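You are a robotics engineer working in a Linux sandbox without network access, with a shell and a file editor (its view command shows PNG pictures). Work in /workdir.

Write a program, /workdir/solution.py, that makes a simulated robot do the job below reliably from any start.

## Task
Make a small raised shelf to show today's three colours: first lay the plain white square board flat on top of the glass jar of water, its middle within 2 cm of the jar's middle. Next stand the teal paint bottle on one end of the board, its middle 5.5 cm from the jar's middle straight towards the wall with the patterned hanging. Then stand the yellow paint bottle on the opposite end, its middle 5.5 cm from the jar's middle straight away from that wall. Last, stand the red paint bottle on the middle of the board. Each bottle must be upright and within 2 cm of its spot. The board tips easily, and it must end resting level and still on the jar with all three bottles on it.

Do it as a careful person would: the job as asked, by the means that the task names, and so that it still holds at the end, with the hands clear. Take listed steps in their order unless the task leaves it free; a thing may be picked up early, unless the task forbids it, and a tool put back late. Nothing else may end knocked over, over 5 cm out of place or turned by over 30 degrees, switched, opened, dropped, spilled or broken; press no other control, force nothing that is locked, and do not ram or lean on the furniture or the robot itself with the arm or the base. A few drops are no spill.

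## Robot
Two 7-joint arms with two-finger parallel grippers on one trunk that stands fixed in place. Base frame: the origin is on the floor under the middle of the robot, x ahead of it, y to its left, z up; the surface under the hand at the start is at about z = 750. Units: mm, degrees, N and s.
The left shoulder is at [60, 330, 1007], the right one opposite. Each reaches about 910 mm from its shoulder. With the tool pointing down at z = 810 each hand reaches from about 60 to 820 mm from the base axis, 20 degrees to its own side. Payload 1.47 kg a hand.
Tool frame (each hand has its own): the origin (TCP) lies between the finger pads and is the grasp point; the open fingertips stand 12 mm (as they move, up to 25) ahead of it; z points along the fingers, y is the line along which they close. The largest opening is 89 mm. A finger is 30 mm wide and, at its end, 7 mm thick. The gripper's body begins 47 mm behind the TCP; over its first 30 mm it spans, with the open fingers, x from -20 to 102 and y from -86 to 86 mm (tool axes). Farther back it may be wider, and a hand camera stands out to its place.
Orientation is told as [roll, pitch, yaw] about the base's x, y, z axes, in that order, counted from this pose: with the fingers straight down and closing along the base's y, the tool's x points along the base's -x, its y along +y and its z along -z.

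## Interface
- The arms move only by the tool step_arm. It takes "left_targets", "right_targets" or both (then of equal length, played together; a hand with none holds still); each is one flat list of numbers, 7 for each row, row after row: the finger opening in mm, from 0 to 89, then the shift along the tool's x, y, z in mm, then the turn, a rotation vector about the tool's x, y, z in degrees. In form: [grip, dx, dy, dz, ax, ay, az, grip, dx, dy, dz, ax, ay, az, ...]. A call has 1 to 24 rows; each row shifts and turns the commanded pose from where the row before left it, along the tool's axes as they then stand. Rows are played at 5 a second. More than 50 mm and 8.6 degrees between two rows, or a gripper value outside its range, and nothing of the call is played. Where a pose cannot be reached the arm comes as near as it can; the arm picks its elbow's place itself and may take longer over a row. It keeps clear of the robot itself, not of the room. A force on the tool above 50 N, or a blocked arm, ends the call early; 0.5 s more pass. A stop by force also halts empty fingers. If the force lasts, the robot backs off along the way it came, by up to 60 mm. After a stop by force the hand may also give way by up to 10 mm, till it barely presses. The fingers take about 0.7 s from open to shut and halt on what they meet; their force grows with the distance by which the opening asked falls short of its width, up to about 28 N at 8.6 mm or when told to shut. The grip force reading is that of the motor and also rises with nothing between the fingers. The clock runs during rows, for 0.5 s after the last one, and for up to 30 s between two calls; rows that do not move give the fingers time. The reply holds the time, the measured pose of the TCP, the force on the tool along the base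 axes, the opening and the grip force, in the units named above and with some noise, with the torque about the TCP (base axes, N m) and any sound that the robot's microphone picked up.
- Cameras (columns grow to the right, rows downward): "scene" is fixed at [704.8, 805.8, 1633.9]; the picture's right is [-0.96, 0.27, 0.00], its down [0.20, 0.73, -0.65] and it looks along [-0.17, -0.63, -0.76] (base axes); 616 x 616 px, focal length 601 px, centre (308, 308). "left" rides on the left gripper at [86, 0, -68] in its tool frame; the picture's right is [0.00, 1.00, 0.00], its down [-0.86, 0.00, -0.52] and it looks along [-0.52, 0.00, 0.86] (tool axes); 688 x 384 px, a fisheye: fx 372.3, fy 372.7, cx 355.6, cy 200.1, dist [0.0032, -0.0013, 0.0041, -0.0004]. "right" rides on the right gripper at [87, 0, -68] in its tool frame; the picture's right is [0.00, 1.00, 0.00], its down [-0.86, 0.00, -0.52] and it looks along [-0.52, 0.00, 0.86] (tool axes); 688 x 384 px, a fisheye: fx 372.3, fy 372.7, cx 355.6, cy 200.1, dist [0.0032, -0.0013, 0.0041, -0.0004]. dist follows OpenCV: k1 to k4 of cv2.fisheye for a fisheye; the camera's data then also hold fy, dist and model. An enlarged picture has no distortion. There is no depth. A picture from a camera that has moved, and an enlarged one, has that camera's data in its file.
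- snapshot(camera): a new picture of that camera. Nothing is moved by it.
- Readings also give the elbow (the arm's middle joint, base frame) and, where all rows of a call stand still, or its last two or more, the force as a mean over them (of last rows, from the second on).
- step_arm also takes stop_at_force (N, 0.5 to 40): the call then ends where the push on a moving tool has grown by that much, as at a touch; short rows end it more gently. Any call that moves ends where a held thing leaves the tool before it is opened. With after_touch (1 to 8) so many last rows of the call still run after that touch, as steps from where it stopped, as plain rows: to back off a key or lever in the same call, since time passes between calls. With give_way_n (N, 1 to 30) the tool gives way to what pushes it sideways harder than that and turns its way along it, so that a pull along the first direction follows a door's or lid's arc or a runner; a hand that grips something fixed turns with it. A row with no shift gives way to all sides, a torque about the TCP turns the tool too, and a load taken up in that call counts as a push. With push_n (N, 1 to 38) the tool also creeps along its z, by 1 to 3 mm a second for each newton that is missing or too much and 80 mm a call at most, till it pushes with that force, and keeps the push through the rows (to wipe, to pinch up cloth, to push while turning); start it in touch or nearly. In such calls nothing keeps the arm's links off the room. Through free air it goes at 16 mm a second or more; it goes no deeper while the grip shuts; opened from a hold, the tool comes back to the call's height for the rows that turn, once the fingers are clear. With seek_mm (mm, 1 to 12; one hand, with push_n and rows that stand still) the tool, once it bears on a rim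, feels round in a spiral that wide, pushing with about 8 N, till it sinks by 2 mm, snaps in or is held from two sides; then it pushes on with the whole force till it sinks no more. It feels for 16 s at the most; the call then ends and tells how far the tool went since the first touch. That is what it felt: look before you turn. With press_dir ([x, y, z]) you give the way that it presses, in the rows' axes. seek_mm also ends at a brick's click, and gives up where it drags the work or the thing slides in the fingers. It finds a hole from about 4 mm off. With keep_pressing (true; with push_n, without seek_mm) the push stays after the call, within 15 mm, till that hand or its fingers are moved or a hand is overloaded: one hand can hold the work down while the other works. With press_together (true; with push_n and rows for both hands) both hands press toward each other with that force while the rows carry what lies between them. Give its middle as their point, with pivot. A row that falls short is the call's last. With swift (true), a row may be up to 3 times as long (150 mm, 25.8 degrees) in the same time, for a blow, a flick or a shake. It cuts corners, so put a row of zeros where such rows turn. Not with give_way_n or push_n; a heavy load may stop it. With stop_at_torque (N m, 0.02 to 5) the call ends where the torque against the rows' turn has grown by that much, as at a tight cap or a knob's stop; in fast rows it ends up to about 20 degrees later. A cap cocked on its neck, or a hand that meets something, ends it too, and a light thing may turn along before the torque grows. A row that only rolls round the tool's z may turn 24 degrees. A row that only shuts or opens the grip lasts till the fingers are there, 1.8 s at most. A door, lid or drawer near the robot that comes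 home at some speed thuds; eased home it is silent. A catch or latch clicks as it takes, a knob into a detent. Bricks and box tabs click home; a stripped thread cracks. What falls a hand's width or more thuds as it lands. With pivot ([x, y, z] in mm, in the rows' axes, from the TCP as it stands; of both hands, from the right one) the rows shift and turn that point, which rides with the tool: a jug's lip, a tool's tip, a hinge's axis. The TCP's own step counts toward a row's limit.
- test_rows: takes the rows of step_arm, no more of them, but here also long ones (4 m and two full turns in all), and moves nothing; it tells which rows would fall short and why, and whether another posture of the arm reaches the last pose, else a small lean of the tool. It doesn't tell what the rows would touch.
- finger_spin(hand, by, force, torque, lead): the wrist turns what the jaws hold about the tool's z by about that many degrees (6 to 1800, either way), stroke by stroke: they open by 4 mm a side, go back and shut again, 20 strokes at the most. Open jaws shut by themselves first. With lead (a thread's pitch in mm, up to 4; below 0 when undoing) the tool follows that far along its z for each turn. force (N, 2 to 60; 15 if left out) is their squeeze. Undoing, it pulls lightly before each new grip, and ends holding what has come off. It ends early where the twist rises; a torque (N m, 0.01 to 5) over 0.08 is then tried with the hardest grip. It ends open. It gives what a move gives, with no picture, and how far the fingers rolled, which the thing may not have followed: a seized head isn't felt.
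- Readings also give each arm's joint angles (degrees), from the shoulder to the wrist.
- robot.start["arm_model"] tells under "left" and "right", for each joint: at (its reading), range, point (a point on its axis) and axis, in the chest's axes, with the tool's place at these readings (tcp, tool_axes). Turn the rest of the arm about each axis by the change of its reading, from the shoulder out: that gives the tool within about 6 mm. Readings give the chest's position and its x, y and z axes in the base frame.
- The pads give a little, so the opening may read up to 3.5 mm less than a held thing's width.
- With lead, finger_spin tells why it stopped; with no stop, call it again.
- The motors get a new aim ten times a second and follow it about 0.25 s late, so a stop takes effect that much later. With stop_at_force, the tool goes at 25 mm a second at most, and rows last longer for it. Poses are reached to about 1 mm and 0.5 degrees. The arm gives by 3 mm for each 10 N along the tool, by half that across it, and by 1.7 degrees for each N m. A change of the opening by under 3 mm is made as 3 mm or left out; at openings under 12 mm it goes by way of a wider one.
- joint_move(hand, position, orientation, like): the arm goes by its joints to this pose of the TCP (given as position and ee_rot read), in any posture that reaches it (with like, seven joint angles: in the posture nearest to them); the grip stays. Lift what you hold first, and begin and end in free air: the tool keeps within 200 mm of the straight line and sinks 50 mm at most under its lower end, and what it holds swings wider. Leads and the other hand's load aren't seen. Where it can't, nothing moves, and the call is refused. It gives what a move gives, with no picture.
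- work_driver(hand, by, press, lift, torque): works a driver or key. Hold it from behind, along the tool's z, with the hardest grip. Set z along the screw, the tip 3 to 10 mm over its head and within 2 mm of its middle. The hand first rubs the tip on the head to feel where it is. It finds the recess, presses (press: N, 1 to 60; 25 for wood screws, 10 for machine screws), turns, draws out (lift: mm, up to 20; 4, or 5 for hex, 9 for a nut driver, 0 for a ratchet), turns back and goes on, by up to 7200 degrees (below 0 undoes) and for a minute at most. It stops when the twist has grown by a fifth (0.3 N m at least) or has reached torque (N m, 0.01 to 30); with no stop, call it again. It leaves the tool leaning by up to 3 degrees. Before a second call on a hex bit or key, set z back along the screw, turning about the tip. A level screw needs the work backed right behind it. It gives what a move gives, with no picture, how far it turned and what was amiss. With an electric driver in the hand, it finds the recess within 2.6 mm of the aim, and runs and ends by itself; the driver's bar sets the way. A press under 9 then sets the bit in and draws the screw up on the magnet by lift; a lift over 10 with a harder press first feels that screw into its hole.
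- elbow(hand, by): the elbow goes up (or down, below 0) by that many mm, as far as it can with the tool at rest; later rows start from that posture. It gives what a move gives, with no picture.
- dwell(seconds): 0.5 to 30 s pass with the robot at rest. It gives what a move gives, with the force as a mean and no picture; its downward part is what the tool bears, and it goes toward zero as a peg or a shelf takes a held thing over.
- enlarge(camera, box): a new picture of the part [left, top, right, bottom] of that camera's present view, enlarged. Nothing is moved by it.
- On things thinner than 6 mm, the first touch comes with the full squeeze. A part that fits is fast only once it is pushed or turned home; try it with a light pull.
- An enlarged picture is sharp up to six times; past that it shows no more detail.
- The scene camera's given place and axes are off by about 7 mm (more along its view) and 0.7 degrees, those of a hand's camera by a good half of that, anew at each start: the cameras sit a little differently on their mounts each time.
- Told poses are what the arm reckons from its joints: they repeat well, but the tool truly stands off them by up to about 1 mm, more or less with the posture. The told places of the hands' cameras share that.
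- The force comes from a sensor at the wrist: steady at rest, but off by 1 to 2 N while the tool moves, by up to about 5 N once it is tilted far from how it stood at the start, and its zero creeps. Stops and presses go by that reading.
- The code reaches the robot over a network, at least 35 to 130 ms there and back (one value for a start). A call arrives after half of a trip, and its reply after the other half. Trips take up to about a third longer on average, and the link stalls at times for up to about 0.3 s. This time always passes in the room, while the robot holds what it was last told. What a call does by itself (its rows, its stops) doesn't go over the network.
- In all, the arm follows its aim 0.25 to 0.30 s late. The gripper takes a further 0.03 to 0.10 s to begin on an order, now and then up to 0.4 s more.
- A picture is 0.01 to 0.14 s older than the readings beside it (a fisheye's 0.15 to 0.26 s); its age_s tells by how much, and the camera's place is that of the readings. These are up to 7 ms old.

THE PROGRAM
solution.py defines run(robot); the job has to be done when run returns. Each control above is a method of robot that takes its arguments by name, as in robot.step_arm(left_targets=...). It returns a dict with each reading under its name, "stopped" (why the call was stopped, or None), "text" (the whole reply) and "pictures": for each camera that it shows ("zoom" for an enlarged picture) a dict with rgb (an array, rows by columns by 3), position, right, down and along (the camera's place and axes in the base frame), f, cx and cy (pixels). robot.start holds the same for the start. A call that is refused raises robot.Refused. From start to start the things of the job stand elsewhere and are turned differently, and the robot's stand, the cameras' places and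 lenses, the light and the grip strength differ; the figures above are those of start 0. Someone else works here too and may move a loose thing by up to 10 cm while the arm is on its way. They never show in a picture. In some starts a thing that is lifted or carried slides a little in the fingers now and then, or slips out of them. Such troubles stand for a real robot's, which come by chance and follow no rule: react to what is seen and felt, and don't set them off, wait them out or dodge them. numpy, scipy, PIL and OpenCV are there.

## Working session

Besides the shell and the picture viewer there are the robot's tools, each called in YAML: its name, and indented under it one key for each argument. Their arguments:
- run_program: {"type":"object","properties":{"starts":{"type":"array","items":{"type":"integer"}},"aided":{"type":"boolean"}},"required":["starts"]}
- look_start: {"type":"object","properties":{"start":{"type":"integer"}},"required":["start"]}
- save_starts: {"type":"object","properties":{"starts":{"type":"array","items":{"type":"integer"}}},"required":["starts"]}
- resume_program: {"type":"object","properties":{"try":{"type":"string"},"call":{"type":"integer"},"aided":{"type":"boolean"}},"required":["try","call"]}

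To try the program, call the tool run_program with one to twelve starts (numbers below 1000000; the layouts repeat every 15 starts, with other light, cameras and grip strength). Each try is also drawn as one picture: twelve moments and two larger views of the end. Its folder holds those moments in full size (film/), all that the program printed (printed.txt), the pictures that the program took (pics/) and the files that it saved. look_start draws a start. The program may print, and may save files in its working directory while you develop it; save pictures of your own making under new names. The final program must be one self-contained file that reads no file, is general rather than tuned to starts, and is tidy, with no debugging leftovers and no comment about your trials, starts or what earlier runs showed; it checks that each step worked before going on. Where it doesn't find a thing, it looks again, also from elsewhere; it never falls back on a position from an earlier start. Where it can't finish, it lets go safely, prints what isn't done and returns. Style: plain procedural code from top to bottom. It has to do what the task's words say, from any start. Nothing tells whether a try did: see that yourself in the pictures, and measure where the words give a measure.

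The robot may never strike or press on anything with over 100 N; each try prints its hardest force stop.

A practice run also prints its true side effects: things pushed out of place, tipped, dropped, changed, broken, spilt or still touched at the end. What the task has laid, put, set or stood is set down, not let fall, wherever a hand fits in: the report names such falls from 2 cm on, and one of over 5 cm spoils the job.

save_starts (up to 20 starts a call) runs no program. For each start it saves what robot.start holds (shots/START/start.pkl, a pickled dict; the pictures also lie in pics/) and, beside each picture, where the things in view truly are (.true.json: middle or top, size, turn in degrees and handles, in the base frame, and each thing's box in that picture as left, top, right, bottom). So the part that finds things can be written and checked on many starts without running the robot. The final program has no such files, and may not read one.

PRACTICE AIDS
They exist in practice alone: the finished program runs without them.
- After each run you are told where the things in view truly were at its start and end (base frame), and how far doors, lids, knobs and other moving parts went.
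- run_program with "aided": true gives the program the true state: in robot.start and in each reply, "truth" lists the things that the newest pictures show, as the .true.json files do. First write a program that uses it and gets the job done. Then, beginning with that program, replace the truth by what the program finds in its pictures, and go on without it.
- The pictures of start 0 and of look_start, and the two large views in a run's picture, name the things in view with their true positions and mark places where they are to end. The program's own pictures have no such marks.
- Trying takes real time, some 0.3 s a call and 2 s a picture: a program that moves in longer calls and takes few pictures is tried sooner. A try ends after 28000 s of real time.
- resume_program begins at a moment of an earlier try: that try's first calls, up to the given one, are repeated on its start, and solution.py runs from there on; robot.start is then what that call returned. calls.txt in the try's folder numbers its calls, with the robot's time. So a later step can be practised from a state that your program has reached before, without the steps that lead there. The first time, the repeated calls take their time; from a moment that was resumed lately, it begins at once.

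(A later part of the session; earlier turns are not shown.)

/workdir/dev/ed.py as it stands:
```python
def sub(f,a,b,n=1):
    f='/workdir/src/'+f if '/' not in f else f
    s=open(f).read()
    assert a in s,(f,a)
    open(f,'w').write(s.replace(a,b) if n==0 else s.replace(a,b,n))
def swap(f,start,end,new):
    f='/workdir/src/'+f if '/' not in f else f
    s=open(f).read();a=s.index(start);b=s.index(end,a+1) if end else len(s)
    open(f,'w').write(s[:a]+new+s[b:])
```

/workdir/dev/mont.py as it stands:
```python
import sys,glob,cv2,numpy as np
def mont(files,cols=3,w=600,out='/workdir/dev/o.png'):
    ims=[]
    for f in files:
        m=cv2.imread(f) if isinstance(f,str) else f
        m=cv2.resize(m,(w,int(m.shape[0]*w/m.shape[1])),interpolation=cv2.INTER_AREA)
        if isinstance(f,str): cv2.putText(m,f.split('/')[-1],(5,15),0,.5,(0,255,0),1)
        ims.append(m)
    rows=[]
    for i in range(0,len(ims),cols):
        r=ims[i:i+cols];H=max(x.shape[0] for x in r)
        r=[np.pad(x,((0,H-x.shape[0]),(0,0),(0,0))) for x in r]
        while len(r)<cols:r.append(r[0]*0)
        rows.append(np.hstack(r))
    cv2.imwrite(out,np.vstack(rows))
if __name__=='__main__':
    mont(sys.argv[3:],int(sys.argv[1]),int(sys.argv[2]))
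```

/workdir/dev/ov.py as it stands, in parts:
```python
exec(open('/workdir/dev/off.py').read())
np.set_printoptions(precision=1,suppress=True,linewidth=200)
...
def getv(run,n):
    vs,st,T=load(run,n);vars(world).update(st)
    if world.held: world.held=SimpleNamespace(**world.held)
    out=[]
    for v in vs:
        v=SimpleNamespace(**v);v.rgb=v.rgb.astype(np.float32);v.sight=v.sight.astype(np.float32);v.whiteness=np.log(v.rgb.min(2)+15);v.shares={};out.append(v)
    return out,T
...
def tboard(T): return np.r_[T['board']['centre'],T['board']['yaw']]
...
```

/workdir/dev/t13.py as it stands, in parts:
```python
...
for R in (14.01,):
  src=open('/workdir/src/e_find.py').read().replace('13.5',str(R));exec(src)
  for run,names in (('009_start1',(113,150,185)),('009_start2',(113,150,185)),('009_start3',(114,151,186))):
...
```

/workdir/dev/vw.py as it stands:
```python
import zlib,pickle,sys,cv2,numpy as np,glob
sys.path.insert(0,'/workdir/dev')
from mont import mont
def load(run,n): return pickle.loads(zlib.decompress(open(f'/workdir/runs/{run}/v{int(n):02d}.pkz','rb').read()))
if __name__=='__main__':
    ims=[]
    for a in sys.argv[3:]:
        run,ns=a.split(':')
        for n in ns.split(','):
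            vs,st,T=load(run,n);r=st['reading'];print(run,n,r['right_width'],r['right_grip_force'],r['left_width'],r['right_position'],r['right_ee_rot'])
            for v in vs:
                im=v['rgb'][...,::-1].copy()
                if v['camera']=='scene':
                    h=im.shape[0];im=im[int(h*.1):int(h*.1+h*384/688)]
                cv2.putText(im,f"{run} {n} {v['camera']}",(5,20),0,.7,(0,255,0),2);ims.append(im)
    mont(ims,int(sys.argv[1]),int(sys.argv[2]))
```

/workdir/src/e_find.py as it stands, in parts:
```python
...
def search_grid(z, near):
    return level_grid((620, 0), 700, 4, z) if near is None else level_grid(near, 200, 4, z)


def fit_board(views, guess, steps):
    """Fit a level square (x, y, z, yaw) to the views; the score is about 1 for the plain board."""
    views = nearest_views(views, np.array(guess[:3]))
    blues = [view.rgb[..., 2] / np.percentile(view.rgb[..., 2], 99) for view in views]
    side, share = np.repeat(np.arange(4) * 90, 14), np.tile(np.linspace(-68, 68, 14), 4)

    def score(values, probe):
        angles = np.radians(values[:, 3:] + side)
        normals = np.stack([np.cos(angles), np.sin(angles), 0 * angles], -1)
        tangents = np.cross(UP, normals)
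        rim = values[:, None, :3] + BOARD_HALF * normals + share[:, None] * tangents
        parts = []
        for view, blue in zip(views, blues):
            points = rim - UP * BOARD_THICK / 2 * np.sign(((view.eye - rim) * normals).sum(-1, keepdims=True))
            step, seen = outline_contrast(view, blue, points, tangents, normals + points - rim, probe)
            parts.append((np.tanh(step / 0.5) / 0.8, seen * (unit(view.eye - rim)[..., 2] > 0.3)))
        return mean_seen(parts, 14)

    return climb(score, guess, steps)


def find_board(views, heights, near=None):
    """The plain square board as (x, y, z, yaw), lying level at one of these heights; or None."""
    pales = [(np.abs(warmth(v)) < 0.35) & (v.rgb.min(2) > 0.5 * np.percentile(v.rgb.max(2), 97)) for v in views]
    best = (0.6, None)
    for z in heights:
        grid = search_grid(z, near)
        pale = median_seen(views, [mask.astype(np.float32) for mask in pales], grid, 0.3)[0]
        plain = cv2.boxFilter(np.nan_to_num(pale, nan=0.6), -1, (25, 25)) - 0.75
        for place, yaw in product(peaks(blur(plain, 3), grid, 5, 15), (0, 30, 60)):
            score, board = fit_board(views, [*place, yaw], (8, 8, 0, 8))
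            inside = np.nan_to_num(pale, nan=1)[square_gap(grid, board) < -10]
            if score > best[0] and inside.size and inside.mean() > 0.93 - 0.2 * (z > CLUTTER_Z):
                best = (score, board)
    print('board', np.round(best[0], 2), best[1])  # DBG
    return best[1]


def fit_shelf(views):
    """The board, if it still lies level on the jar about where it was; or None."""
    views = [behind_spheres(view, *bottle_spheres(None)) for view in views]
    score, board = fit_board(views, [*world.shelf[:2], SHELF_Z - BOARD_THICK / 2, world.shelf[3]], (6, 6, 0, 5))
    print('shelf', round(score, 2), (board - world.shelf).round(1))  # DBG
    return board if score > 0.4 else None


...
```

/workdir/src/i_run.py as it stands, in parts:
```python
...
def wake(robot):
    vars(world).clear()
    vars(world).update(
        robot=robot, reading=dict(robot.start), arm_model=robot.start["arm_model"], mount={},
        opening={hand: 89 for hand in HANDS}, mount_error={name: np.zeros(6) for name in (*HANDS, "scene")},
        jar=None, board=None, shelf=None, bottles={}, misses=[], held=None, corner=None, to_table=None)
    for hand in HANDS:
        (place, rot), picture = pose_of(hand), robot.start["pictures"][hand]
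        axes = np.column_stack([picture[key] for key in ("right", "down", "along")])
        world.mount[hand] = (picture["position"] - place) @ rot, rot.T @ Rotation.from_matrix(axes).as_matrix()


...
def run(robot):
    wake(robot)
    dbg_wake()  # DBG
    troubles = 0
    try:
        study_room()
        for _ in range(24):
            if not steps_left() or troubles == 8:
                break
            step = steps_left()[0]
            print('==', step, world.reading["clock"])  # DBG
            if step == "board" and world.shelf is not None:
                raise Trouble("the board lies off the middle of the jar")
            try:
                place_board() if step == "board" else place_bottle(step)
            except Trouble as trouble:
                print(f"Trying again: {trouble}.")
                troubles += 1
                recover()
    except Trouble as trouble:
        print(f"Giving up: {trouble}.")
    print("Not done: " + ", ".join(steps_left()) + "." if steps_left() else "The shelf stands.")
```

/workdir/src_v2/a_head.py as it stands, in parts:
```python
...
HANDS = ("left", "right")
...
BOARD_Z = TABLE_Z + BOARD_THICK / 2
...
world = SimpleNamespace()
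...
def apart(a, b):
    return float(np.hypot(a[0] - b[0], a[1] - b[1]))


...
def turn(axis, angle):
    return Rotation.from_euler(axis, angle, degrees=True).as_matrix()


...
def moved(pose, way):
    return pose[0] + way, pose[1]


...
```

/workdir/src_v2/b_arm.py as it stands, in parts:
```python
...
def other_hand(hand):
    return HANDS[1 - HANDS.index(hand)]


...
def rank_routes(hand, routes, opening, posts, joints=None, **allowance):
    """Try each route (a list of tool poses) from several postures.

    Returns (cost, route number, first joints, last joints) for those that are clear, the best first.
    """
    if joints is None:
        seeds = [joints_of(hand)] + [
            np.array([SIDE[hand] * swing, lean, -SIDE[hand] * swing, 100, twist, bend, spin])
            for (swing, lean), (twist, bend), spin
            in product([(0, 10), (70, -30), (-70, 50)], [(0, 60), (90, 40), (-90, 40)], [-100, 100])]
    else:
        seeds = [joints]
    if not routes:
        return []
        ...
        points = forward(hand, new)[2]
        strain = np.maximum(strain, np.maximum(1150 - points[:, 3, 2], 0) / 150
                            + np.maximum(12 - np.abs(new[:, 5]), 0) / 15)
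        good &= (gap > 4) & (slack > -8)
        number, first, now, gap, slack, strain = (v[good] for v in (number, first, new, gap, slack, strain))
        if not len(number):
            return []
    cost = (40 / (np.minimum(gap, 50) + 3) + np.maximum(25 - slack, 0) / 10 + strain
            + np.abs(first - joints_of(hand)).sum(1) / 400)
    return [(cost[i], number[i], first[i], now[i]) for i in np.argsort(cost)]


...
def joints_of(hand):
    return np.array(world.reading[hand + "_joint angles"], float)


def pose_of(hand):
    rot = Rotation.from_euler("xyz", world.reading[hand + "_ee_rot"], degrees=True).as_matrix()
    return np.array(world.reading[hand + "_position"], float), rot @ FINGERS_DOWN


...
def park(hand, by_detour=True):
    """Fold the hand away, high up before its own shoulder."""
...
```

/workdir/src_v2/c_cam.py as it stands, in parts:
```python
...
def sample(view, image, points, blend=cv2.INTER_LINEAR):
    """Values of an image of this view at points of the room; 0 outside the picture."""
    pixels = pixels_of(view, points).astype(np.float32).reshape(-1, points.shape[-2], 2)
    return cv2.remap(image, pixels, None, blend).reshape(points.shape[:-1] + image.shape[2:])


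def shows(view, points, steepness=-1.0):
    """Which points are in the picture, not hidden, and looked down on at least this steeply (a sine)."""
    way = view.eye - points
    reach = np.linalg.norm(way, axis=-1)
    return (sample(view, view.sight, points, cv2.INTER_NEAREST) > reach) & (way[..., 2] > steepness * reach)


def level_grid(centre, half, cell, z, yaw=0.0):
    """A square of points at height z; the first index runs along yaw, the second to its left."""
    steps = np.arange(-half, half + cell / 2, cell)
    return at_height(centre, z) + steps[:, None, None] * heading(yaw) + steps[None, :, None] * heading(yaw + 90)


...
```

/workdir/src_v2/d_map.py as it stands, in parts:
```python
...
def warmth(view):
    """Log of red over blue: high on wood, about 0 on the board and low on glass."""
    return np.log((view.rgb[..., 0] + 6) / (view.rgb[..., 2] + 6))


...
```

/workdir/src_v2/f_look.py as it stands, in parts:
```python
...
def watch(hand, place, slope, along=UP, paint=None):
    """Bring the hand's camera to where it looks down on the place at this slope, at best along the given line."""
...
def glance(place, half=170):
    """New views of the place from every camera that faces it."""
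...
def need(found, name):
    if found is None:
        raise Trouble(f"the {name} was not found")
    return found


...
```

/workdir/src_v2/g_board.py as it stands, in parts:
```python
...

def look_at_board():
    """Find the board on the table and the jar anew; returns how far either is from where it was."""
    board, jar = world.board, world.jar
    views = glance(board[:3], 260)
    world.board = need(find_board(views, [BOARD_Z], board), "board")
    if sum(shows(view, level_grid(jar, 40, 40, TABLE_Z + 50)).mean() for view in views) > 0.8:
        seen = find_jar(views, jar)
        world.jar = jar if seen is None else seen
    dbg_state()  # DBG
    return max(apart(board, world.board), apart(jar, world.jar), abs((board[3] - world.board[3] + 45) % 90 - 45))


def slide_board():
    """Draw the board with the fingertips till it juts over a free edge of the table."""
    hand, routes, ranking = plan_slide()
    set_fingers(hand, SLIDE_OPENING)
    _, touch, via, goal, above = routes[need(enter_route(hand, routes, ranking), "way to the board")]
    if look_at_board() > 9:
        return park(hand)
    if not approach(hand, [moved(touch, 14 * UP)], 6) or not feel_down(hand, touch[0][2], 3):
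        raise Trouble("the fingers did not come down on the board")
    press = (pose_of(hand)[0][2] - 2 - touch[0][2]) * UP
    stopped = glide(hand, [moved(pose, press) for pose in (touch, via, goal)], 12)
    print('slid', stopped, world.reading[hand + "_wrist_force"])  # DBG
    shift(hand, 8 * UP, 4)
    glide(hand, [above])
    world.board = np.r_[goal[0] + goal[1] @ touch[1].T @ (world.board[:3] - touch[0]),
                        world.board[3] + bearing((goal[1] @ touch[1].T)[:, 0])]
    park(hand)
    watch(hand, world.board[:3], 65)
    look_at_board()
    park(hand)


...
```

run_program:
  starts: [50,45,53,47,57]
  aided: true

```text
start 50: the program ran to its end; ended at 1250 s after 663 calls; force stops 0; side effects: none; picture: runs/013_start50/film.png
truly, at the start (base frame, mm): practice canvas board middle [428.0, 342.0, 752.0], turned 38.0 degrees; rinse jar middle [600.0, 83.0, 796.0], turned -90.0 degrees; teal paint bottle middle [837.0, -329.0, 793.0], turned -172.0 degrees; yellow paint bottle middle [869.0, -392.0, 793.0], turned -133.0 degrees; red paint bottle middle [765.0, -393.0, 793.0], turned 156.0 degrees; wheel head middle [635.0, 320.0, 789.0], turned to -0.0 degrees (shut 0.0, open 360.0); banding wheel middle [635.0, 320.0, 765.0], turned -90.0 degrees; half-done ring painting middle [430.0, 510.0, 752.0], turned -90.0 degrees
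truly, at the end (base frame, mm): practice canvas board middle [599.0, 83.0, 844.0], turned 5.0 degrees; rinse jar middle [600.0, 83.0, 796.0], turned -90.0 degrees; teal paint bottle middle [650.0, 85.0, 889.0], turned -172.0 degrees; yellow paint bottle middle [546.0, 83.0, 889.0], turned 164.0 degrees; red paint bottle middle [596.0, 81.0, 889.0], turned -60.0 degrees; half-done ring painting middle [430.0, 510.0, 752.0], turned -90.0 degrees; yellow paint flip lid middle [546.0, 83.0, 942.0], turned to -0.0 degrees (shut 0.0, open 150.0); yellow paint bottle cap middle [546.0, 83.0, 929.0], turned 164.0 degrees; wheel head middle [635.0, 320.0, 789.0], turned to -0.0 degrees (shut 0.0, open 360.0); red paint flip lid middle [596.0, 81.0, 942.0], turned to 0.0 degrees (shut 0.0, open 150.0); red paint bottle cap middle [596.0, 81.0, 929.0], turned -60.0 degrees; banding wheel middle [635.0, 320.0, 765.0], turned -90.0 degrees
truly, parts that move: wheel head turns from 0 (shut) to 360 (open) degrees: -0 at the start, -0 to -0 on the way, -0 at the end; gesso pump slides from 0 (shut) to 13 (open) mm: -0 at the start, -0 to -0 on the way, -0 at the end; red paint flip lid turns from 0 (shut) to 150 (open) degrees: -0 at the start, -0 to -0 on the way, 0 at the end; teal paint flip lid turns from 0 (shut) to 150 (open) degrees: -0 at the start, -0 to 0.1 on the way, -0 at the end; yellow paint flip lid turns from 0 (shut) to 150 (open) degrees: -0 at the start, -0 to -0 on the way, -0 at the end; tool drawer slides from 0 (shut) to 300 (open) mm: 0 at the start, 0 to 0 on the way, 0 at the end
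Trying again: the board was not found.
Trying again: the board was not found.
Trying again: the board was not found.
Trying again: the board was not found.
Trying again: the board was not found.
DROP yellow 126 0
Trying again: forced drop.
DROP red 51 0
Trying again: forced drop.
The shelf stands.

start 45: the program ran to its end; ended at 759 s after 414 calls; force stops 0; side effects: none; picture: runs/013_start45/film.png
truly, at the start (base frame, mm): practice canvas board middle [873.0, 203.0, 752.0], turned -141.0 degrees; rinse jar middle [802.0, 31.0, 796.0], turned -135.0 degrees; teal paint bottle middle [784.0, -330.0, 793.0], turned 143.0 degrees; yellow paint bottle middle [762.0, -397.0, 793.0], turned -178.0 degrees; red paint bottle middle [688.0, -324.0, 793.0], turned 111.0 degrees; red paint flip lid middle [688.0, -323.0, 845.0], turned to -0.0 degrees (shut 0.0, open 150.0); red paint bottle cap middle [688.0, -324.0, 832.0], turned 111.0 degrees; orange-tipped pen middle [655.0, -314.0, 755.0], turned 119.0 degrees; teal paint flip lid middle [784.0, -329.0, 845.0], turned to -0.0 degrees (shut 0.0, open 150.0); teal paint bottle cap middle [784.0, -330.0, 832.0], turned 143.0 degrees; yellow paint flip lid middle [762.0, -396.0, 845.0], turned to -0.0 degrees (shut 0.0, open 150.0); orange-tipped pen cap middle [683.0, -361.0, 755.0], turned 119.0 degrees; rose window painting middle [591.0, -424.0, 758.0], turned -138.0 degrees; yellow paint bottle cap middle [762.0, -397.0, 832.0], turned -178.0 degrees; butterfly painting middle [732.0, -170.0, 758.0], turned -135.0 degrees; blue-tipped pen cap middle [829.0, -260.0, 755.0], turned 60.0 degrees
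truly, at the end (base frame, mm): practice canvas board middle [797.0, 32.0, 844.0], turned -177.0 degrees; rinse jar middle [802.0, 31.0, 796.0], turned -135.0 degrees; teal paint bottle middle [838.0, -5.0, 889.0], turned -104.0 degrees; yellow paint bottle middle [765.0, 71.0, 889.0], turned 153.0 degrees; red paint bottle middle [801.0, 34.0, 889.0], turned -86.0 degrees; rubber stamp middle [439.0, -693.0, 913.0], turned -125.0 degrees; mount-board title card middle [336.0, -760.0, 881.0], turned -139.0 degrees; rose window painting middle [591.0, -424.0, 758.0], turned -138.0 degrees
truly, parts that move: red paint flip lid turns from 0 (shut) to 150 (open) degrees: -0 at the start, -0 to 0.7 on the way, -0 at the end; teal paint flip lid turns from 0 (shut) to 150 (open) degrees: -0 at the start, -0 to -0 on the way, -0 at the end; yellow paint flip lid turns from 0 (shut) to 150 (open) degrees: -0 at the start, -0 to -0 on the way, -0 at the end; tool drawer slides from 0 (shut) to 300 (open) mm: 0 at the start, 0 to 0 on the way, 0 at the end; wheel head turns from 0 (shut) to 360 (open) degrees: -0 at the start, -0 to -0 on the way, -0 at the end
DROP teal 38 0
Trying again: forced drop.
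DROP yellow 80 0
Trying again: forced drop.
Trying again: the red bottle slipped out of the fingers.
The shelf stands.

start 53: the program ran to its end; ended at 876 s after 502 calls; force stops 0; side effects: none; picture: runs/013_start53/film.png
truly, at the start (base frame, mm): practice canvas board middle [323.0, 304.0, 752.0], turned 5.0 degrees; rinse jar middle [521.0, -10.0, 796.0], turned -90.0 degrees; teal paint bottle middle [837.0, -329.0, 793.0], turned -172.0 degrees; yellow paint bottle middle [869.0, -392.0, 793.0], turned -133.0 degrees; red paint bottle middle [765.0, -393.0, 793.0], turned 156.0 degrees; wheel head middle [635.0, 320.0, 789.0], turned to -0.0 degrees (shut 0.0, open 360.0); banding wheel middle [635.0, 320.0, 765.0], turned -90.0 degrees; black-tipped pen cap middle [756.0, 348.0, 755.0], turned 84.0 degrees; sponge middle [810.0, 270.0, 766.0]; black-tipped pen middle [760.0, 403.0, 755.0], turned 85.0 degrees; butterfly painting middle [687.0, -253.0, 758.0], turned -90.0 degrees; long dotting tool middle [739.0, -111.0, 764.0], turned -83.0 degrees; yellow paint pot lid middle [895.0, 345.0, 779.0], turned -90.0 degrees; half-done ring painting middle [430.0, 510.0, 752.0], turned -90.0 degrees; fat dotting tool middle [910.0, 161.0, 760.0], turned -179.0 degrees; yellow paint pot middle [895.0, 345.0, 766.0], turned -90.0 degrees
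truly, at the end (base frame, mm): practice canvas board middle [311.0, -198.0, 752.0], turned 25.0 degrees; rinse jar middle [521.0, -10.0, 796.0], turned -90.0 degrees; teal paint bottle middle [837.0, -329.0, 793.0], turned -172.0 degrees; yellow paint bottle middle [869.0, -392.0, 793.0], turned -133.0 degrees; red paint bottle middle [765.0, -393.0, 793.0], turned 156.0 degrees; half-done ring painting middle [430.0, 510.0, 752.0], turned -90.0 degrees; wheel head middle [635.0, 320.0, 789.0], turned to -0.0 degrees (shut 0.0, open 360.0); banding wheel middle [635.0, 320.0, 765.0], turned -90.0 degrees
truly, parts that move: wheel head turns from 0 (shut) to 360 (open) degrees: -0 at the start, -0 to -0 on the way, -0 at the end; red paint flip lid turns from 0 (shut) to 150 (open) degrees: -0 at the start, -0 to -0 on the way, -0 at the end; gesso pump slides from 0 (shut) to 13 (open) mm: -0 at the start, -0 to -0 on the way, -0 at the end; teal paint flip lid turns from 0 (shut) to 150 (open) degrees: -0 at the start, -0 to -0 on the way, -0 at the end; yellow paint flip lid turns from 0 (shut) to 150 (open) degrees: -0 at the start, -0 to -0 on the way, -0 at the end
Trying again: the board was not found.
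Trying again: the board was not found.
Trying again: the board was not found.
Trying again: the board was not found.
Trying again: the board was not found.
Trying again: the board was not found.
Trying again: the board was not found.
Trying again: the board was not found.
Not done: board, teal, yellow, red.

start 47: the program ran to its end; ended at 615 s after 341 calls; force stops 0; side effects: none; picture: runs/013_start47/film.png
truly, at the start (base frame, mm): practice canvas board middle [740.0, 192.0, 752.0], turned 57.0 degrees; rinse jar middle [557.0, 139.0, 796.0], turned -135.0 degrees; teal paint bottle middle [784.0, -330.0, 793.0], turned 143.0 degrees; yellow paint bottle middle [762.0, -397.0, 793.0], turned -178.0 degrees; red paint bottle middle [688.0, -324.0, 793.0], turned 111.0 degrees; red paint flip lid middle [688.0, -323.0, 845.0], turned to -0.0 degrees (shut 0.0, open 150.0); red paint bottle cap middle [688.0, -324.0, 832.0], turned 111.0 degrees; orange-tipped pen middle [655.0, -314.0, 755.0], turned 119.0 degrees; rose window painting middle [591.0, -424.0, 758.0], turned -138.0 degrees
truly, at the end (base frame, mm): practice canvas board middle [553.0, 140.0, 844.0], turned 53.0 degrees; rinse jar middle [557.0, 139.0, 796.0], turned -135.0 degrees; teal paint bottle middle [594.0, 105.0, 889.0], turned -153.0 degrees; yellow paint bottle middle [519.0, 176.0, 889.0], turned 101.0 degrees; red paint bottle middle [556.0, 143.0, 889.0], turned 51.0 degrees; yellow paint flip lid middle [519.0, 177.0, 942.0], turned to -0.0 degrees (shut 0.0, open 150.0); yellow paint bottle cap middle [519.0, 176.0, 929.0], turned 101.0 degrees; rubber stamp middle [439.0, -693.0, 913.0], turned -125.0 degrees; red paint flip lid middle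 [556.0, 143.0, 942.0], turned to -0.0 degrees (shut 0.0, open 150.0); red paint bottle cap middle [556.0, 143.0, 929.0], turned 51.0 degrees; mount-board title card middle [336.0, -760.0, 881.0], turned -139.0 degrees; rose window painting middle [591.0, -424.0, 758.0], turned -138.0 degrees; teal paint flip lid middle [593.0, 105.0, 942.0], turned to -0.0 degrees (shut 0.0, open 150.0); teal paint bottle cap middle [594.0, 105.0, 929.0], turned -153.0 degrees
truly, parts that move: red paint flip lid turns from 0 (shut) to 150 (open) degrees: -0 at the start, -0 to -0 on the way, -0 at the end; teal paint flip lid turns from 0 (shut) to 150 (open) degrees: -0 at the start, -0 to -0 on the way, -0 at the end; yellow paint flip lid turns from 0 (shut) to 150 (open) degrees: -0 at the start, -0 to -0 on the way, -0 at the end; tool drawer slides from 0 (shut) to 300 (open) mm: 0 at the start, 0 to 0 on the way, 0 at the end; wheel head turns from 0 (shut) to 360 (open) degrees: -0 at the start, -0 to -0 on the way, -0 at the end
DROP teal -117 0
Trying again: forced drop.
DROP yellow 55 0
Trying again: forced drop.
The shelf stands.

start 57: the program ran to its end; ended at 573 s after 319 calls; force stops 0; side effects: none; picture: runs/013_start57/film.png
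truly, at the start (base frame, mm): practice canvas board middle [914.0, 308.0, 752.0], turned -137.0 degrees; rinse jar middle [692.0, 195.0, 796.0], turned -135.0 degrees; teal paint bottle middle [819.0, -365.0, 793.0], turned 143.0 degrees; yellow paint bottle middle [798.0, -432.0, 793.0], turned -178.0 degrees; red paint bottle middle [723.0, -359.0, 793.0], turned 111.0 degrees; red paint flip lid middle [724.0, -359.0, 845.0], turned to -0.0 degrees (shut 0.0, open 150.0); red paint bottle cap middle [723.0, -359.0, 832.0], turned 111.0 degrees; orange-tipped pen middle [690.0, -349.0, 755.0], turned 119.0 degrees; butterfly painting middle [767.0, -205.0, 758.0], turned -135.0 degrees; rose window painting middle [627.0, -459.0, 758.0], turned -138.0 degrees; orange-tipped pen cap middle [719.0, -397.0, 755.0], turned 119.0 degrees; teal paint flip lid middle [819.0, -365.0, 845.0], turned to -0.0 degrees (shut 0.0, open 150.0); teal paint bottle cap middle [819.0, -365.0, 832.0], turned 143.0 degrees; yellow paint flip lid middle [797.0, -432.0, 845.0], turned to -0.0 degrees (shut 0.0, open 150.0); yellow paint bottle cap middle [798.0, -432.0, 832.0], turned -178.0 degrees; blue-tipped pen cap middle [865.0, -295.0, 755.0], turned 60.0 degrees
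truly, at the end (base frame, mm): practice canvas board middle [687.0, 196.0, 844.0], turned -177.0 degrees; rinse jar middle [692.0, 195.0, 796.0], turned -135.0 degrees; teal paint bottle middle [726.0, 163.0, 889.0], turned 138.0 degrees; yellow paint bottle middle [652.0, 235.0, 889.0], turned 167.0 degrees; red paint bottle middle [691.0, 201.0, 889.0], turned 141.0 degrees; rubber stamp middle [474.0, -728.0, 913.0], turned -125.0 degrees; yellow paint flip lid middle [652.0, 236.0, 942.0], turned to -0.0 degrees (shut 0.0, open 150.0); yellow paint bottle cap middle [652.0, 235.0, 929.0], turned 167.0 degrees; mount-board title card middle [371.0, -795.0, 881.0], turned -139.0 degrees; red paint flip lid middle [692.0, 201.0, 942.0], turned to -0.0 degrees (shut 0.0, open 150.0); rose window painting middle [627.0, -459.0, 758.0], turned -138.0 degrees; red paint bottle cap middle [691.0, 201.0, 929.0], turned 141.0 degrees
truly, parts that move: red paint flip lid turns from 0 (shut) to 150 (open) degrees: -0 at the start, -0 to 0.1 on the way, -0 at the end; teal paint flip lid turns from 0 (shut) to 150 (open) degrees: -0 at the start, -0 to 0.5 on the way, -0 at the end; yellow paint flip lid turns from 0 (shut) to 150 (open) degrees: -0 at the start, -0 to -0 on the way, -0 at the end; tool drawer slides from 0 (shut) to 300 (open) mm: 0 at the start, 0 to 0 on the way, 0 at the end; wheel head turns from 0 (shut) to 360 (open) degrees: -0 at the start, -0 to -0 on the way, -0 at the end
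DROP teal 73 0
Trying again: forced drop.
DROP yellow -118 0
Trying again: forced drop.
The shelf stands.
```

```bash
cd /workdir && for s in 50 53; do grep -v '^enter\|jar?' runs/013_start$s/log.txt | head -34 | cut -c1-150; echo; done; python3 dev/vw.py 4 500 013_start50:1,2,3 013_start53:2,3,4
```

```text
wall 2512.0 2580 [  7. 278.]
corner 0.324 1.31
board 1.03 [428.  341.2 752.   38. ]
jar 1.05
teal 0.58 [ 840.1 -331.6  799.     0.     0. ]
yellow 0.46 [ 870.  -393.5  799.     0.     0. ]
red 0.71 [ 767.5 -394.   799.     0.     0. ]
   err board [ 0.  -0.8  0. ] 0 t0 jar [-0.6 -2. ] t [ 3.1 -2.6  0. ] y [ 1.  -1.5  0. ] r [ 2.5 -1.   0. ]
== board 52.5
pinches []
slide paths 60 pinches [((9.3), 'right', ([120.,  35.])), ((9.3), 'right', ([145.,  35.])), ((9.4), 'right', ([45., 35.]))]
slide [167. 577.] [131. 163.] [120.  35.] 0 5.03488666355331
  views 1 call 48 t 87.1 real 181 ['scene', 'left']
board 1.0 [428.8 340.4 752.   38. ]
jar 1.09
   err board [ 0.8 -1.6  0. ] 0 t0 jar [ 0.9 -1.2] t [ 3.1 -2.6  0. ] y [ 1.  -1.5  0. ] r [ 2.5 -1.   0. ]
  felt 0.5 [0.1, 0.2, 1.0]
slid None [0.2, -0.2, 0.5]
   truth board [428.0, 342.0, 752.0] -> [380.0, -161.0, 752.0] tilt 0 call 59
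  views 2 call 60 t 117.8 real 197 ['scene', 'left']
board 1.05 [ 380.5 -162.5  752.    48.8]
   err board [ 0.5 -1.5  0. ] -0 t0 jar [ 0.9 -1.2] t [ 3.1 -2.6  0. ] y [ 1.  -1.5  0. ] r [ 2.5 -1.   0. ]
== board 121.0
pinches []
slide paths 58 pinches [((5.4), 'right', ([95., 35.])), ((5.4), 'right', ([120.,  35.])), ((5.5), 'right', ([70., 35.]))]
slide [120.  73.] [120.  73.] [95. 35.] 0 0.9519882766815575
  views 3 call 67 t 138.0 real 220 ['scene', 'right']
board 1.12 [ 380.5 -160.5  752.    49.2]
   err board [0.5 0.5 0. ] 0 t0 jar [ 0.9 -1.2] t [ 3.1 -2.6  0. ] y [ 1.  -1.5  0. ] r [ 2.5 -1.   0. ]
  felt 0.2 [0.2, -0.9, 0.9]
slid None [1.3, 1.8, 6.0]
   truth board [380.0, -161.0, 752.0] -> [361.0, -200.0, 752.0] tilt 0 call 77
  views 4 call 78 t 159.9 real 232 ['scene', 'right']
board 1.05 [ 361.1 -200.1  752.    45.2]

wall 2731.0 2776 [  6. 269.]
corner 0.262 1.31
board 1.06 [320.8 306.  752.   95.2]
jar 1.09
teal 0.79 [ 837.7 -329.1  799.     0.     0. ]
yellow 0.58 [ 868.9 -392.5  799.     0.     0. ]
red 0.8 [ 765.  -392.5  799.     0.     0. ]
   err board [-2.2  2.   0. ] 0 t0 jar [-1.6  0.4] t [ 0.7 -0.1  0. ] y [-0.1 -0.5  0. ] r [0.  0.5 0. ]
== board 53.1
pinches []
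slide paths 61 pinches [((6.6), 'right', ([45., 35.])), ((6.6), 'right', ([70., 35.])), ((6.7), 'right', ([95., 35.]))]
slide [ 62. 539.] [ 59. 451.] [45. 35.] 25 2.8938408465561842
  views 1 call 49 t 88.2 real 180 ['scene', 'left', 'right']
board 1.09 [321.6 304.8 752.   94.8]
jar 1.18
   err board [-1.4  0.8  0. ] -0 t0 jar [-1.6  0.3] t [ 0.7 -0.1  0. ] y [-0.1 -0.5  0. ] r [0.  0.5 0. ]
  felt 0.1 [0.0, -0.6, 1.0]
slid None [0.3, 2.8, 6.6]
   truth board [323.0, 304.0, 752.0] -> [311.0, -198.0, 752.0] tilt 0 call 60
  views 2 call 61 t 117.8 real 197 ['scene', 'right']
board 1.07 [ 310.  -197.5  752.    25.2]
jar 1.27
   err board [-1.   0.5  0. ] 0 t0 jar [-0.1  0.9] t [ 0.7 -0.1  0. ] y [-0.1 -0.5  0. ] r [0.  0.5 0. ]
== board 120.4
pinches [((3.5), 'right'), ((4.1), 'right'), ((4.4), 'right'), ((4.5), 'right')]
  views 3 call 68 t 127.0 real 204 ['scene', 'right']
board 0.6 None
Trying again: the board was not found.
board 1.03 [ 308.8 -197.2  752.    25.2]
jar 1.25
teal 0.78 [ 837.4 -329.5  799.     0.     0. ]
yellow 0.69 [ 869.  -392.5  799.     0.     0. ]
red 0.79 [ 765.1 -393.1  799.     0.     0. ]
   err board [-2.2  0.8  0. ] 0 t0 jar [-1.6  1. ] t [ 0.4 -0.5  0. ] y [ 0.  -0.5  0. ] r [ 0.1 -0.1  0. ]

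013_start50 1 88.8 0.1 46.5 [350.0, -420.3, 1089.9] [10.1, -0.1, -104.7]
013_start50 2 88.8 0.0 88.8 [350.0, -420.2, 1089.9] [10.1, -0.1, -104.7]
013_start50 3 45.9 0.1 88.8 [379.7, -160.5, 911.6] [-0.2, 27.9, -64.5]
013_start53 2 88.8 0.0 88.8 [261.0, -122.7, 1033.3] [-0.2, 5.9, -60.0]
013_start53 3 36.0 0.1 88.8 [310.1, -340.2, 882.0] [-90.0, -0.1, 179.9]
013_start53 4 35.6 0.1 88.8 [308.5, -339.7, 881.9] [-89.8, -0.2, 179.9]
```

View /workdir/dev/o.png

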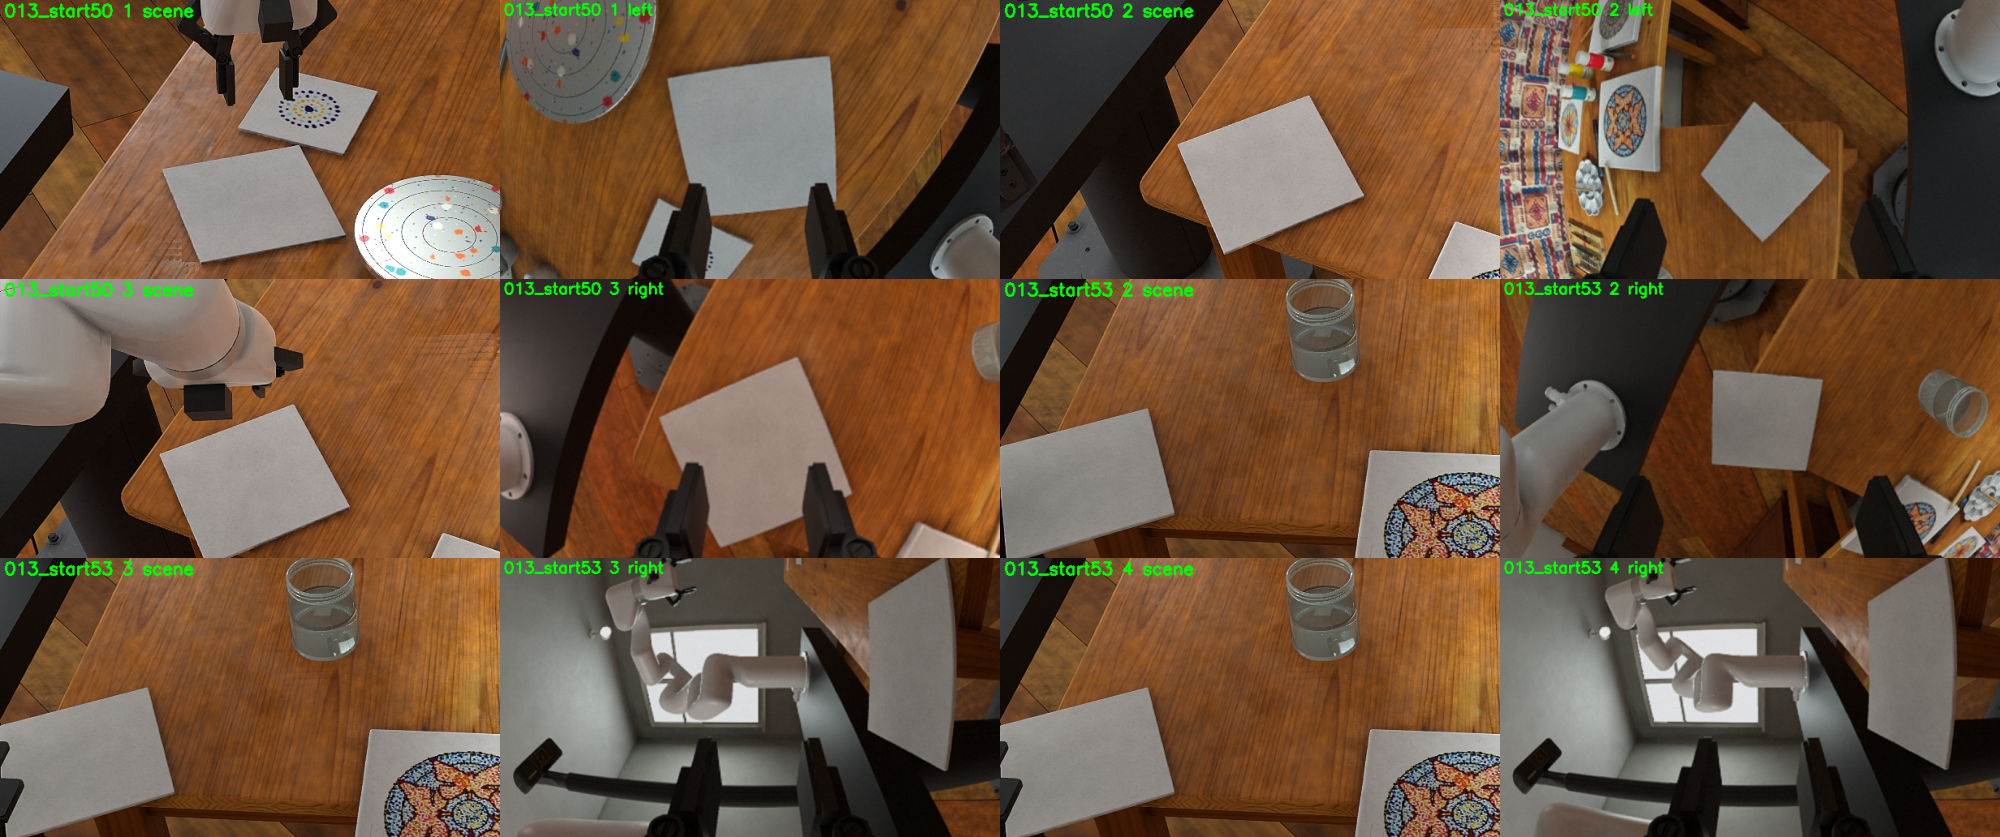

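```bash
cd /workdir && python3 - <<'EOF'
exec(open('/workdir/dev/ed.py').read())
sub('e_find.py','''def fit_board(views, guess, steps):''','''def white_level(view, image, points):
    """About the brightest that the image shows at these points; a window elsewhere in it counts for little."""
    values = sample(view, image, points)[shows(view, points, 0.2)]
    return np.percentile(np.r_[values, 0], 97).clip(0.3 * np.percentile(image, 99))


def fit_board(views, guess, steps):''')
sub('e_find.py','''    blues = [view.rgb[..., 2] / np.percentile(view.rgb[..., 2], 99) for view in views]
''','''    around = level_grid(guess, 130, 8, guess[2])
    blues = [view.rgb[..., 2] / white_level(view, view.rgb[..., 2], around) for view in views]
''')
sub('e_find.py','step / 0.5) / 0.8','step / 0.6) / 0.8')
sub('e_find.py','''    pales = [(np.abs(warmth(v)) < 0.35) & (v.rgb.min(2) > 0.5 * np.percentile(v.rgb.max(2), 97)) for v in views]
''','''    pales = [(np.abs(warmth(v)) < 0.35) & (v.rgb.min(2) > 0.45 * white_level(v, v.rgb.max(2), search_grid(BOARD_Z, near)))
             for v in views]
''')
swap('g_board.py','def look_at_board():','    if sum(shows','''def look_at_board(hand):
    """Find the board on the table and the jar anew, if need be with the other hand; returns how far either moved."""
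    board, jar = world.board, world.jar
    views = glance(board[:3], 260)
    found = find_board(views, [BOARD_Z], board)
    if found is None:
        watch(other_hand(hand), board[:3], 50)
        views = glance(board[:3], 260)
        found = find_board([view for view in views if view.camera != hand], [BOARD_Z], board)
        park(other_hand(hand))
    world.board = need(found, "board")
''')
sub('g_board.py','look_at_board() >','look_at_board(hand) >',0)
sub('g_board.py','    look_at_board()\n','    look_at_board(hand)\n')
sub('b_arm.py','''            + np.abs(first - joints_of(hand)).sum(1) / 400)
''','''            + np.abs(first - joints_of(hand)).sum(1) / 400 + world.variety * world.dice.random(len(gap)))
''')
sub('b_arm.py','''    Returns (cost, route number, first joints, last joints) for those that are clear, the best first.
''','''    Returns (cost, route number, first joints, last joints) for those that are clear, the best first.
    When the same trouble keeps coming up, the costs are shuffled a little so that other ways get their turn.
''')
sub('i_run.py','''held=None, corner=None, to_table=None)''','''held=None, corner=None, to_table=None,
        variety=0, dice=np.random.default_rng(0))''')
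sub('i_run.py','    troubles = 0\n','    troubles = []\n')
sub('i_run.py','troubles == 8','len(troubles) == 8')
sub('i_run.py','''                troubles += 1
''','''                world.variety = min(troubles.count(str(trouble)), 2)
                troubles.append(str(trouble))
''')
s=open('dev/off.py').read()
if 'variety' not in s: open('dev/off.py','a').write("world.variety=0;world.dice=np.random.default_rng(0)\n")
EOF
cat > dev/t25.py <<'EOF'
exec(open('/workdir/dev/ov.py').read())
L=[]
def print(*a): L.append(a)
rows=[]
for k,run in enumerate(sorted(r for r in os.listdir('/workdir/runs') if r>'009')):
    if k%2!=int(sys.argv[1]): continue
    s=run[4:];nt=0;ns=0
    for f in sorted(glob.glob(f'/workdir/runs/{run}/v*.pkz')):
        n=int(os.path.basename(f)[1:-4]);vs,st,T=load(run,n)
        if 'board' not in T: continue
        tb=tboard(T)
        if tb[2]<760 and nt<6:
            nt+=1;views,T=getv(run,n);b=find_board(views,[BOARD_Z],tb+[9,-7,0,0])
            s+=f' {L[-1][1]}/'+('NONE' if b is None else f'{apart(b,tb):.0f}')
        elif st['shelf'] is not None and apart(tb,st['shelf'])<15:
            ns+=1
            if ns%3!=1: continue
            views,T=getv(run,n)
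            if world.held and apart(pose_of(world.held.hand)[0],tb)>120: continue
            if not world.held and min(apart(pose_of(h)[0],tb) for h in HANDS)>380: continue
            b=fit_shelf(views);a=L[-1][1];world.shelf=world.shelf+[110,110,0,0];fit_shelf(views)
            s+=f' S{a:.2f}/'+('NONE' if b is None else f'{apart(b,tb):.0f}')+f'({L[-1][1]:.1f})'
    builtins.print(s,flush=True)
EOF
export OMP_NUM_THREADS=1; (timeout 570 python3 dev/t25.py 0 > /tmp/a.txt 2>&1 &  timeout 570 python3 dev/t25.py 1 > /tmp/b.txt 2>&1; wait); cat /tmp/a.txt /tmp/b.txt
```

```text
start1 1.1/0 1.08/1 1.09/1 S0.89/1(0.0) S1.01/1(0.0) S0.94/1(0.0) S0.91/0(0.0)
start3 1.09/3 1.09/2 1.05/5 S0.92/1(0.0) S1.05/1(0.0) S0.98/2(0.0) S0.96/3(0.0)
start4 1.08/2 1.09/1 1.08/1 1.09/1 1.08/1 1.09/1
start6 1.09/1 1.09/1 1.1/1 S0.59/2(0.0) S0.80/3(0.1) S0.77/2(0.0) S0.59/3(0.0)
start9 1.1/0 1.09/1 1.07/0 S0.86/4(0.0)
start12 1.1/1 1.07/0 1.08/1 S0.95/0(0.0) S1.01/0(0.0) S0.98/0(0.1) S0.96/0(0.0)
start14 1.09/2 1.1/1 0.96/1 S0.86/1(0.0) S1.01/1(0.1) S0.99/1(0.1) S1.00/1(0.2)
start9 1.1/0 1.07/2 1.07/0 S0.92/2(0.0) S1.01/2(0.0) S0.94/1(0.0) S0.63/2(0.0) S0.61/2(0.0) S0.81/2(0.0) S0.98/2(0.0) S0.96/2(0.0)
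start31 1.1/1 1.1/1 1.1/1 S0.91/1(0.0) S0.96/2(0.0) S0.85/1(-0.0) S0.91/0(0.0)
start39 1.04/1 1.09/1 0.89/1 S0.94/1(0.1) S1.00/1(0.0) S0.83/0(0.1) S0.93/1(0.0)
start47 1.09/1 1.09/2 1.08/1 S0.98/1(0.1) S0.97/3(0.2) S0.94/2(0.0) S0.97/1(0.0)
start53 1.03/1 1.09/1 1.02/2 1.03/2 1.03/2 1.03/2
start2 1.09/2 1.09/1 1.09/1 S0.98/1(0.3) S1.03/1(0.0) S0.96/1(-0.0) S1.02/2(0.1)
start10 1.07/1 1.08/1 0.92/2 S0.93/1(0.1) S0.93/1(0.1) S0.89/1(0.1) S0.97/1(-0.1)
start5 1.09/2 1.11/2 0.91/1 S0.96/2(0.1) S0.89/1(0.1) S0.86/1(0.1) S0.88/2(0.1)
start7 1.1/1 1.09/2 1.1/1 1.09/2 S0.98/1(0.1) S1.02/2(0.1) S1.05/2(0.2) S1.01/2(-0.1)
start11 1.1/3 1.09/1 1.09/1 1.09/1 1.1/1 S0.85/2(0.0) S0.83/0(0.2) S0.82/1(0.3) S0.78/1(0.3)
start13 1.09/1 1.07/1 1.08/1 S0.97/2(0.0) S1.00/2(-0.0) S1.04/1(-0.0) S0.97/2(0.1) S1.01/2(-0.0)
start4 1.08/2 1.08/1 1.08/2 S0.75/2(-0.0) S0.83/3(-0.0) S0.69/1(0.1) S0.81/2(0.0)
start30 1.1/2 1.1/2 1.09/2 S0.81/2(0.0) S0.47/2(0.1) S0.78/2(0.0) S0.59/1(0.1)
start35 1.07/2 1.11/2 1.01/2 S0.92/1(0.1) S0.95/1(0.1) S0.90/1(0.1) S0.93/1(0.0)
start45 1.1/1 1.09/1 1.09/0 S0.82/1(0.0) S0.82/2(0.1) S0.87/2(0.0) S0.97/1(0.0)
start50 1.02/1 1.06/2 1.08/1 1.08/0 0.91/1 0.92/1 S0.90/2(0.0) S0.82/2(0.1) S0.80/2(0.1) S0.64/3(0.1)
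start57 1.09/1 1.09/1 1.09/1 S0.93/1(0.0) S1.04/1(0.0) S1.02/1(0.0) S0.97/0(0.1)
```

```bash
cd /workdir && ls && cat build.sh && wc -l src/*.py && ./build.sh && wc -l solution.py && python3 -c "import ast;ast.parse(open('solution.py').read())"
```

```text
build.sh
dev
pics
runs
shots
solution.py
src
src_v0
src_v1
src_v2
start0
#!/bin/bash
cd /workdir
if [ "$1" = final ]; then cat src/[a-y]_*.py | grep -v '# DBG$' | sed 's/except world.robot.Refused as e:/except world.robot.Refused:/' > solution.py
else cat src/[a-y]_*.py dev/dbg.py > solution.py; fi
python3 -m pyflakes solution.py 2>/dev/null; python3 -c "import ast;ast.parse(open('solution.py').read())"; wc -l solution.py
   89 src/a_head.py
  333 src/b_arm.py
  208 src/c_cam.py
  124 src/d_map.py
  285 src/e_find.py
  106 src/f_look.py
  262 src/g_board.py
  317 src/h_bottle.py
   83 src/i_run.py
 1807 total
1856 solution.py
1856 solution.py
```

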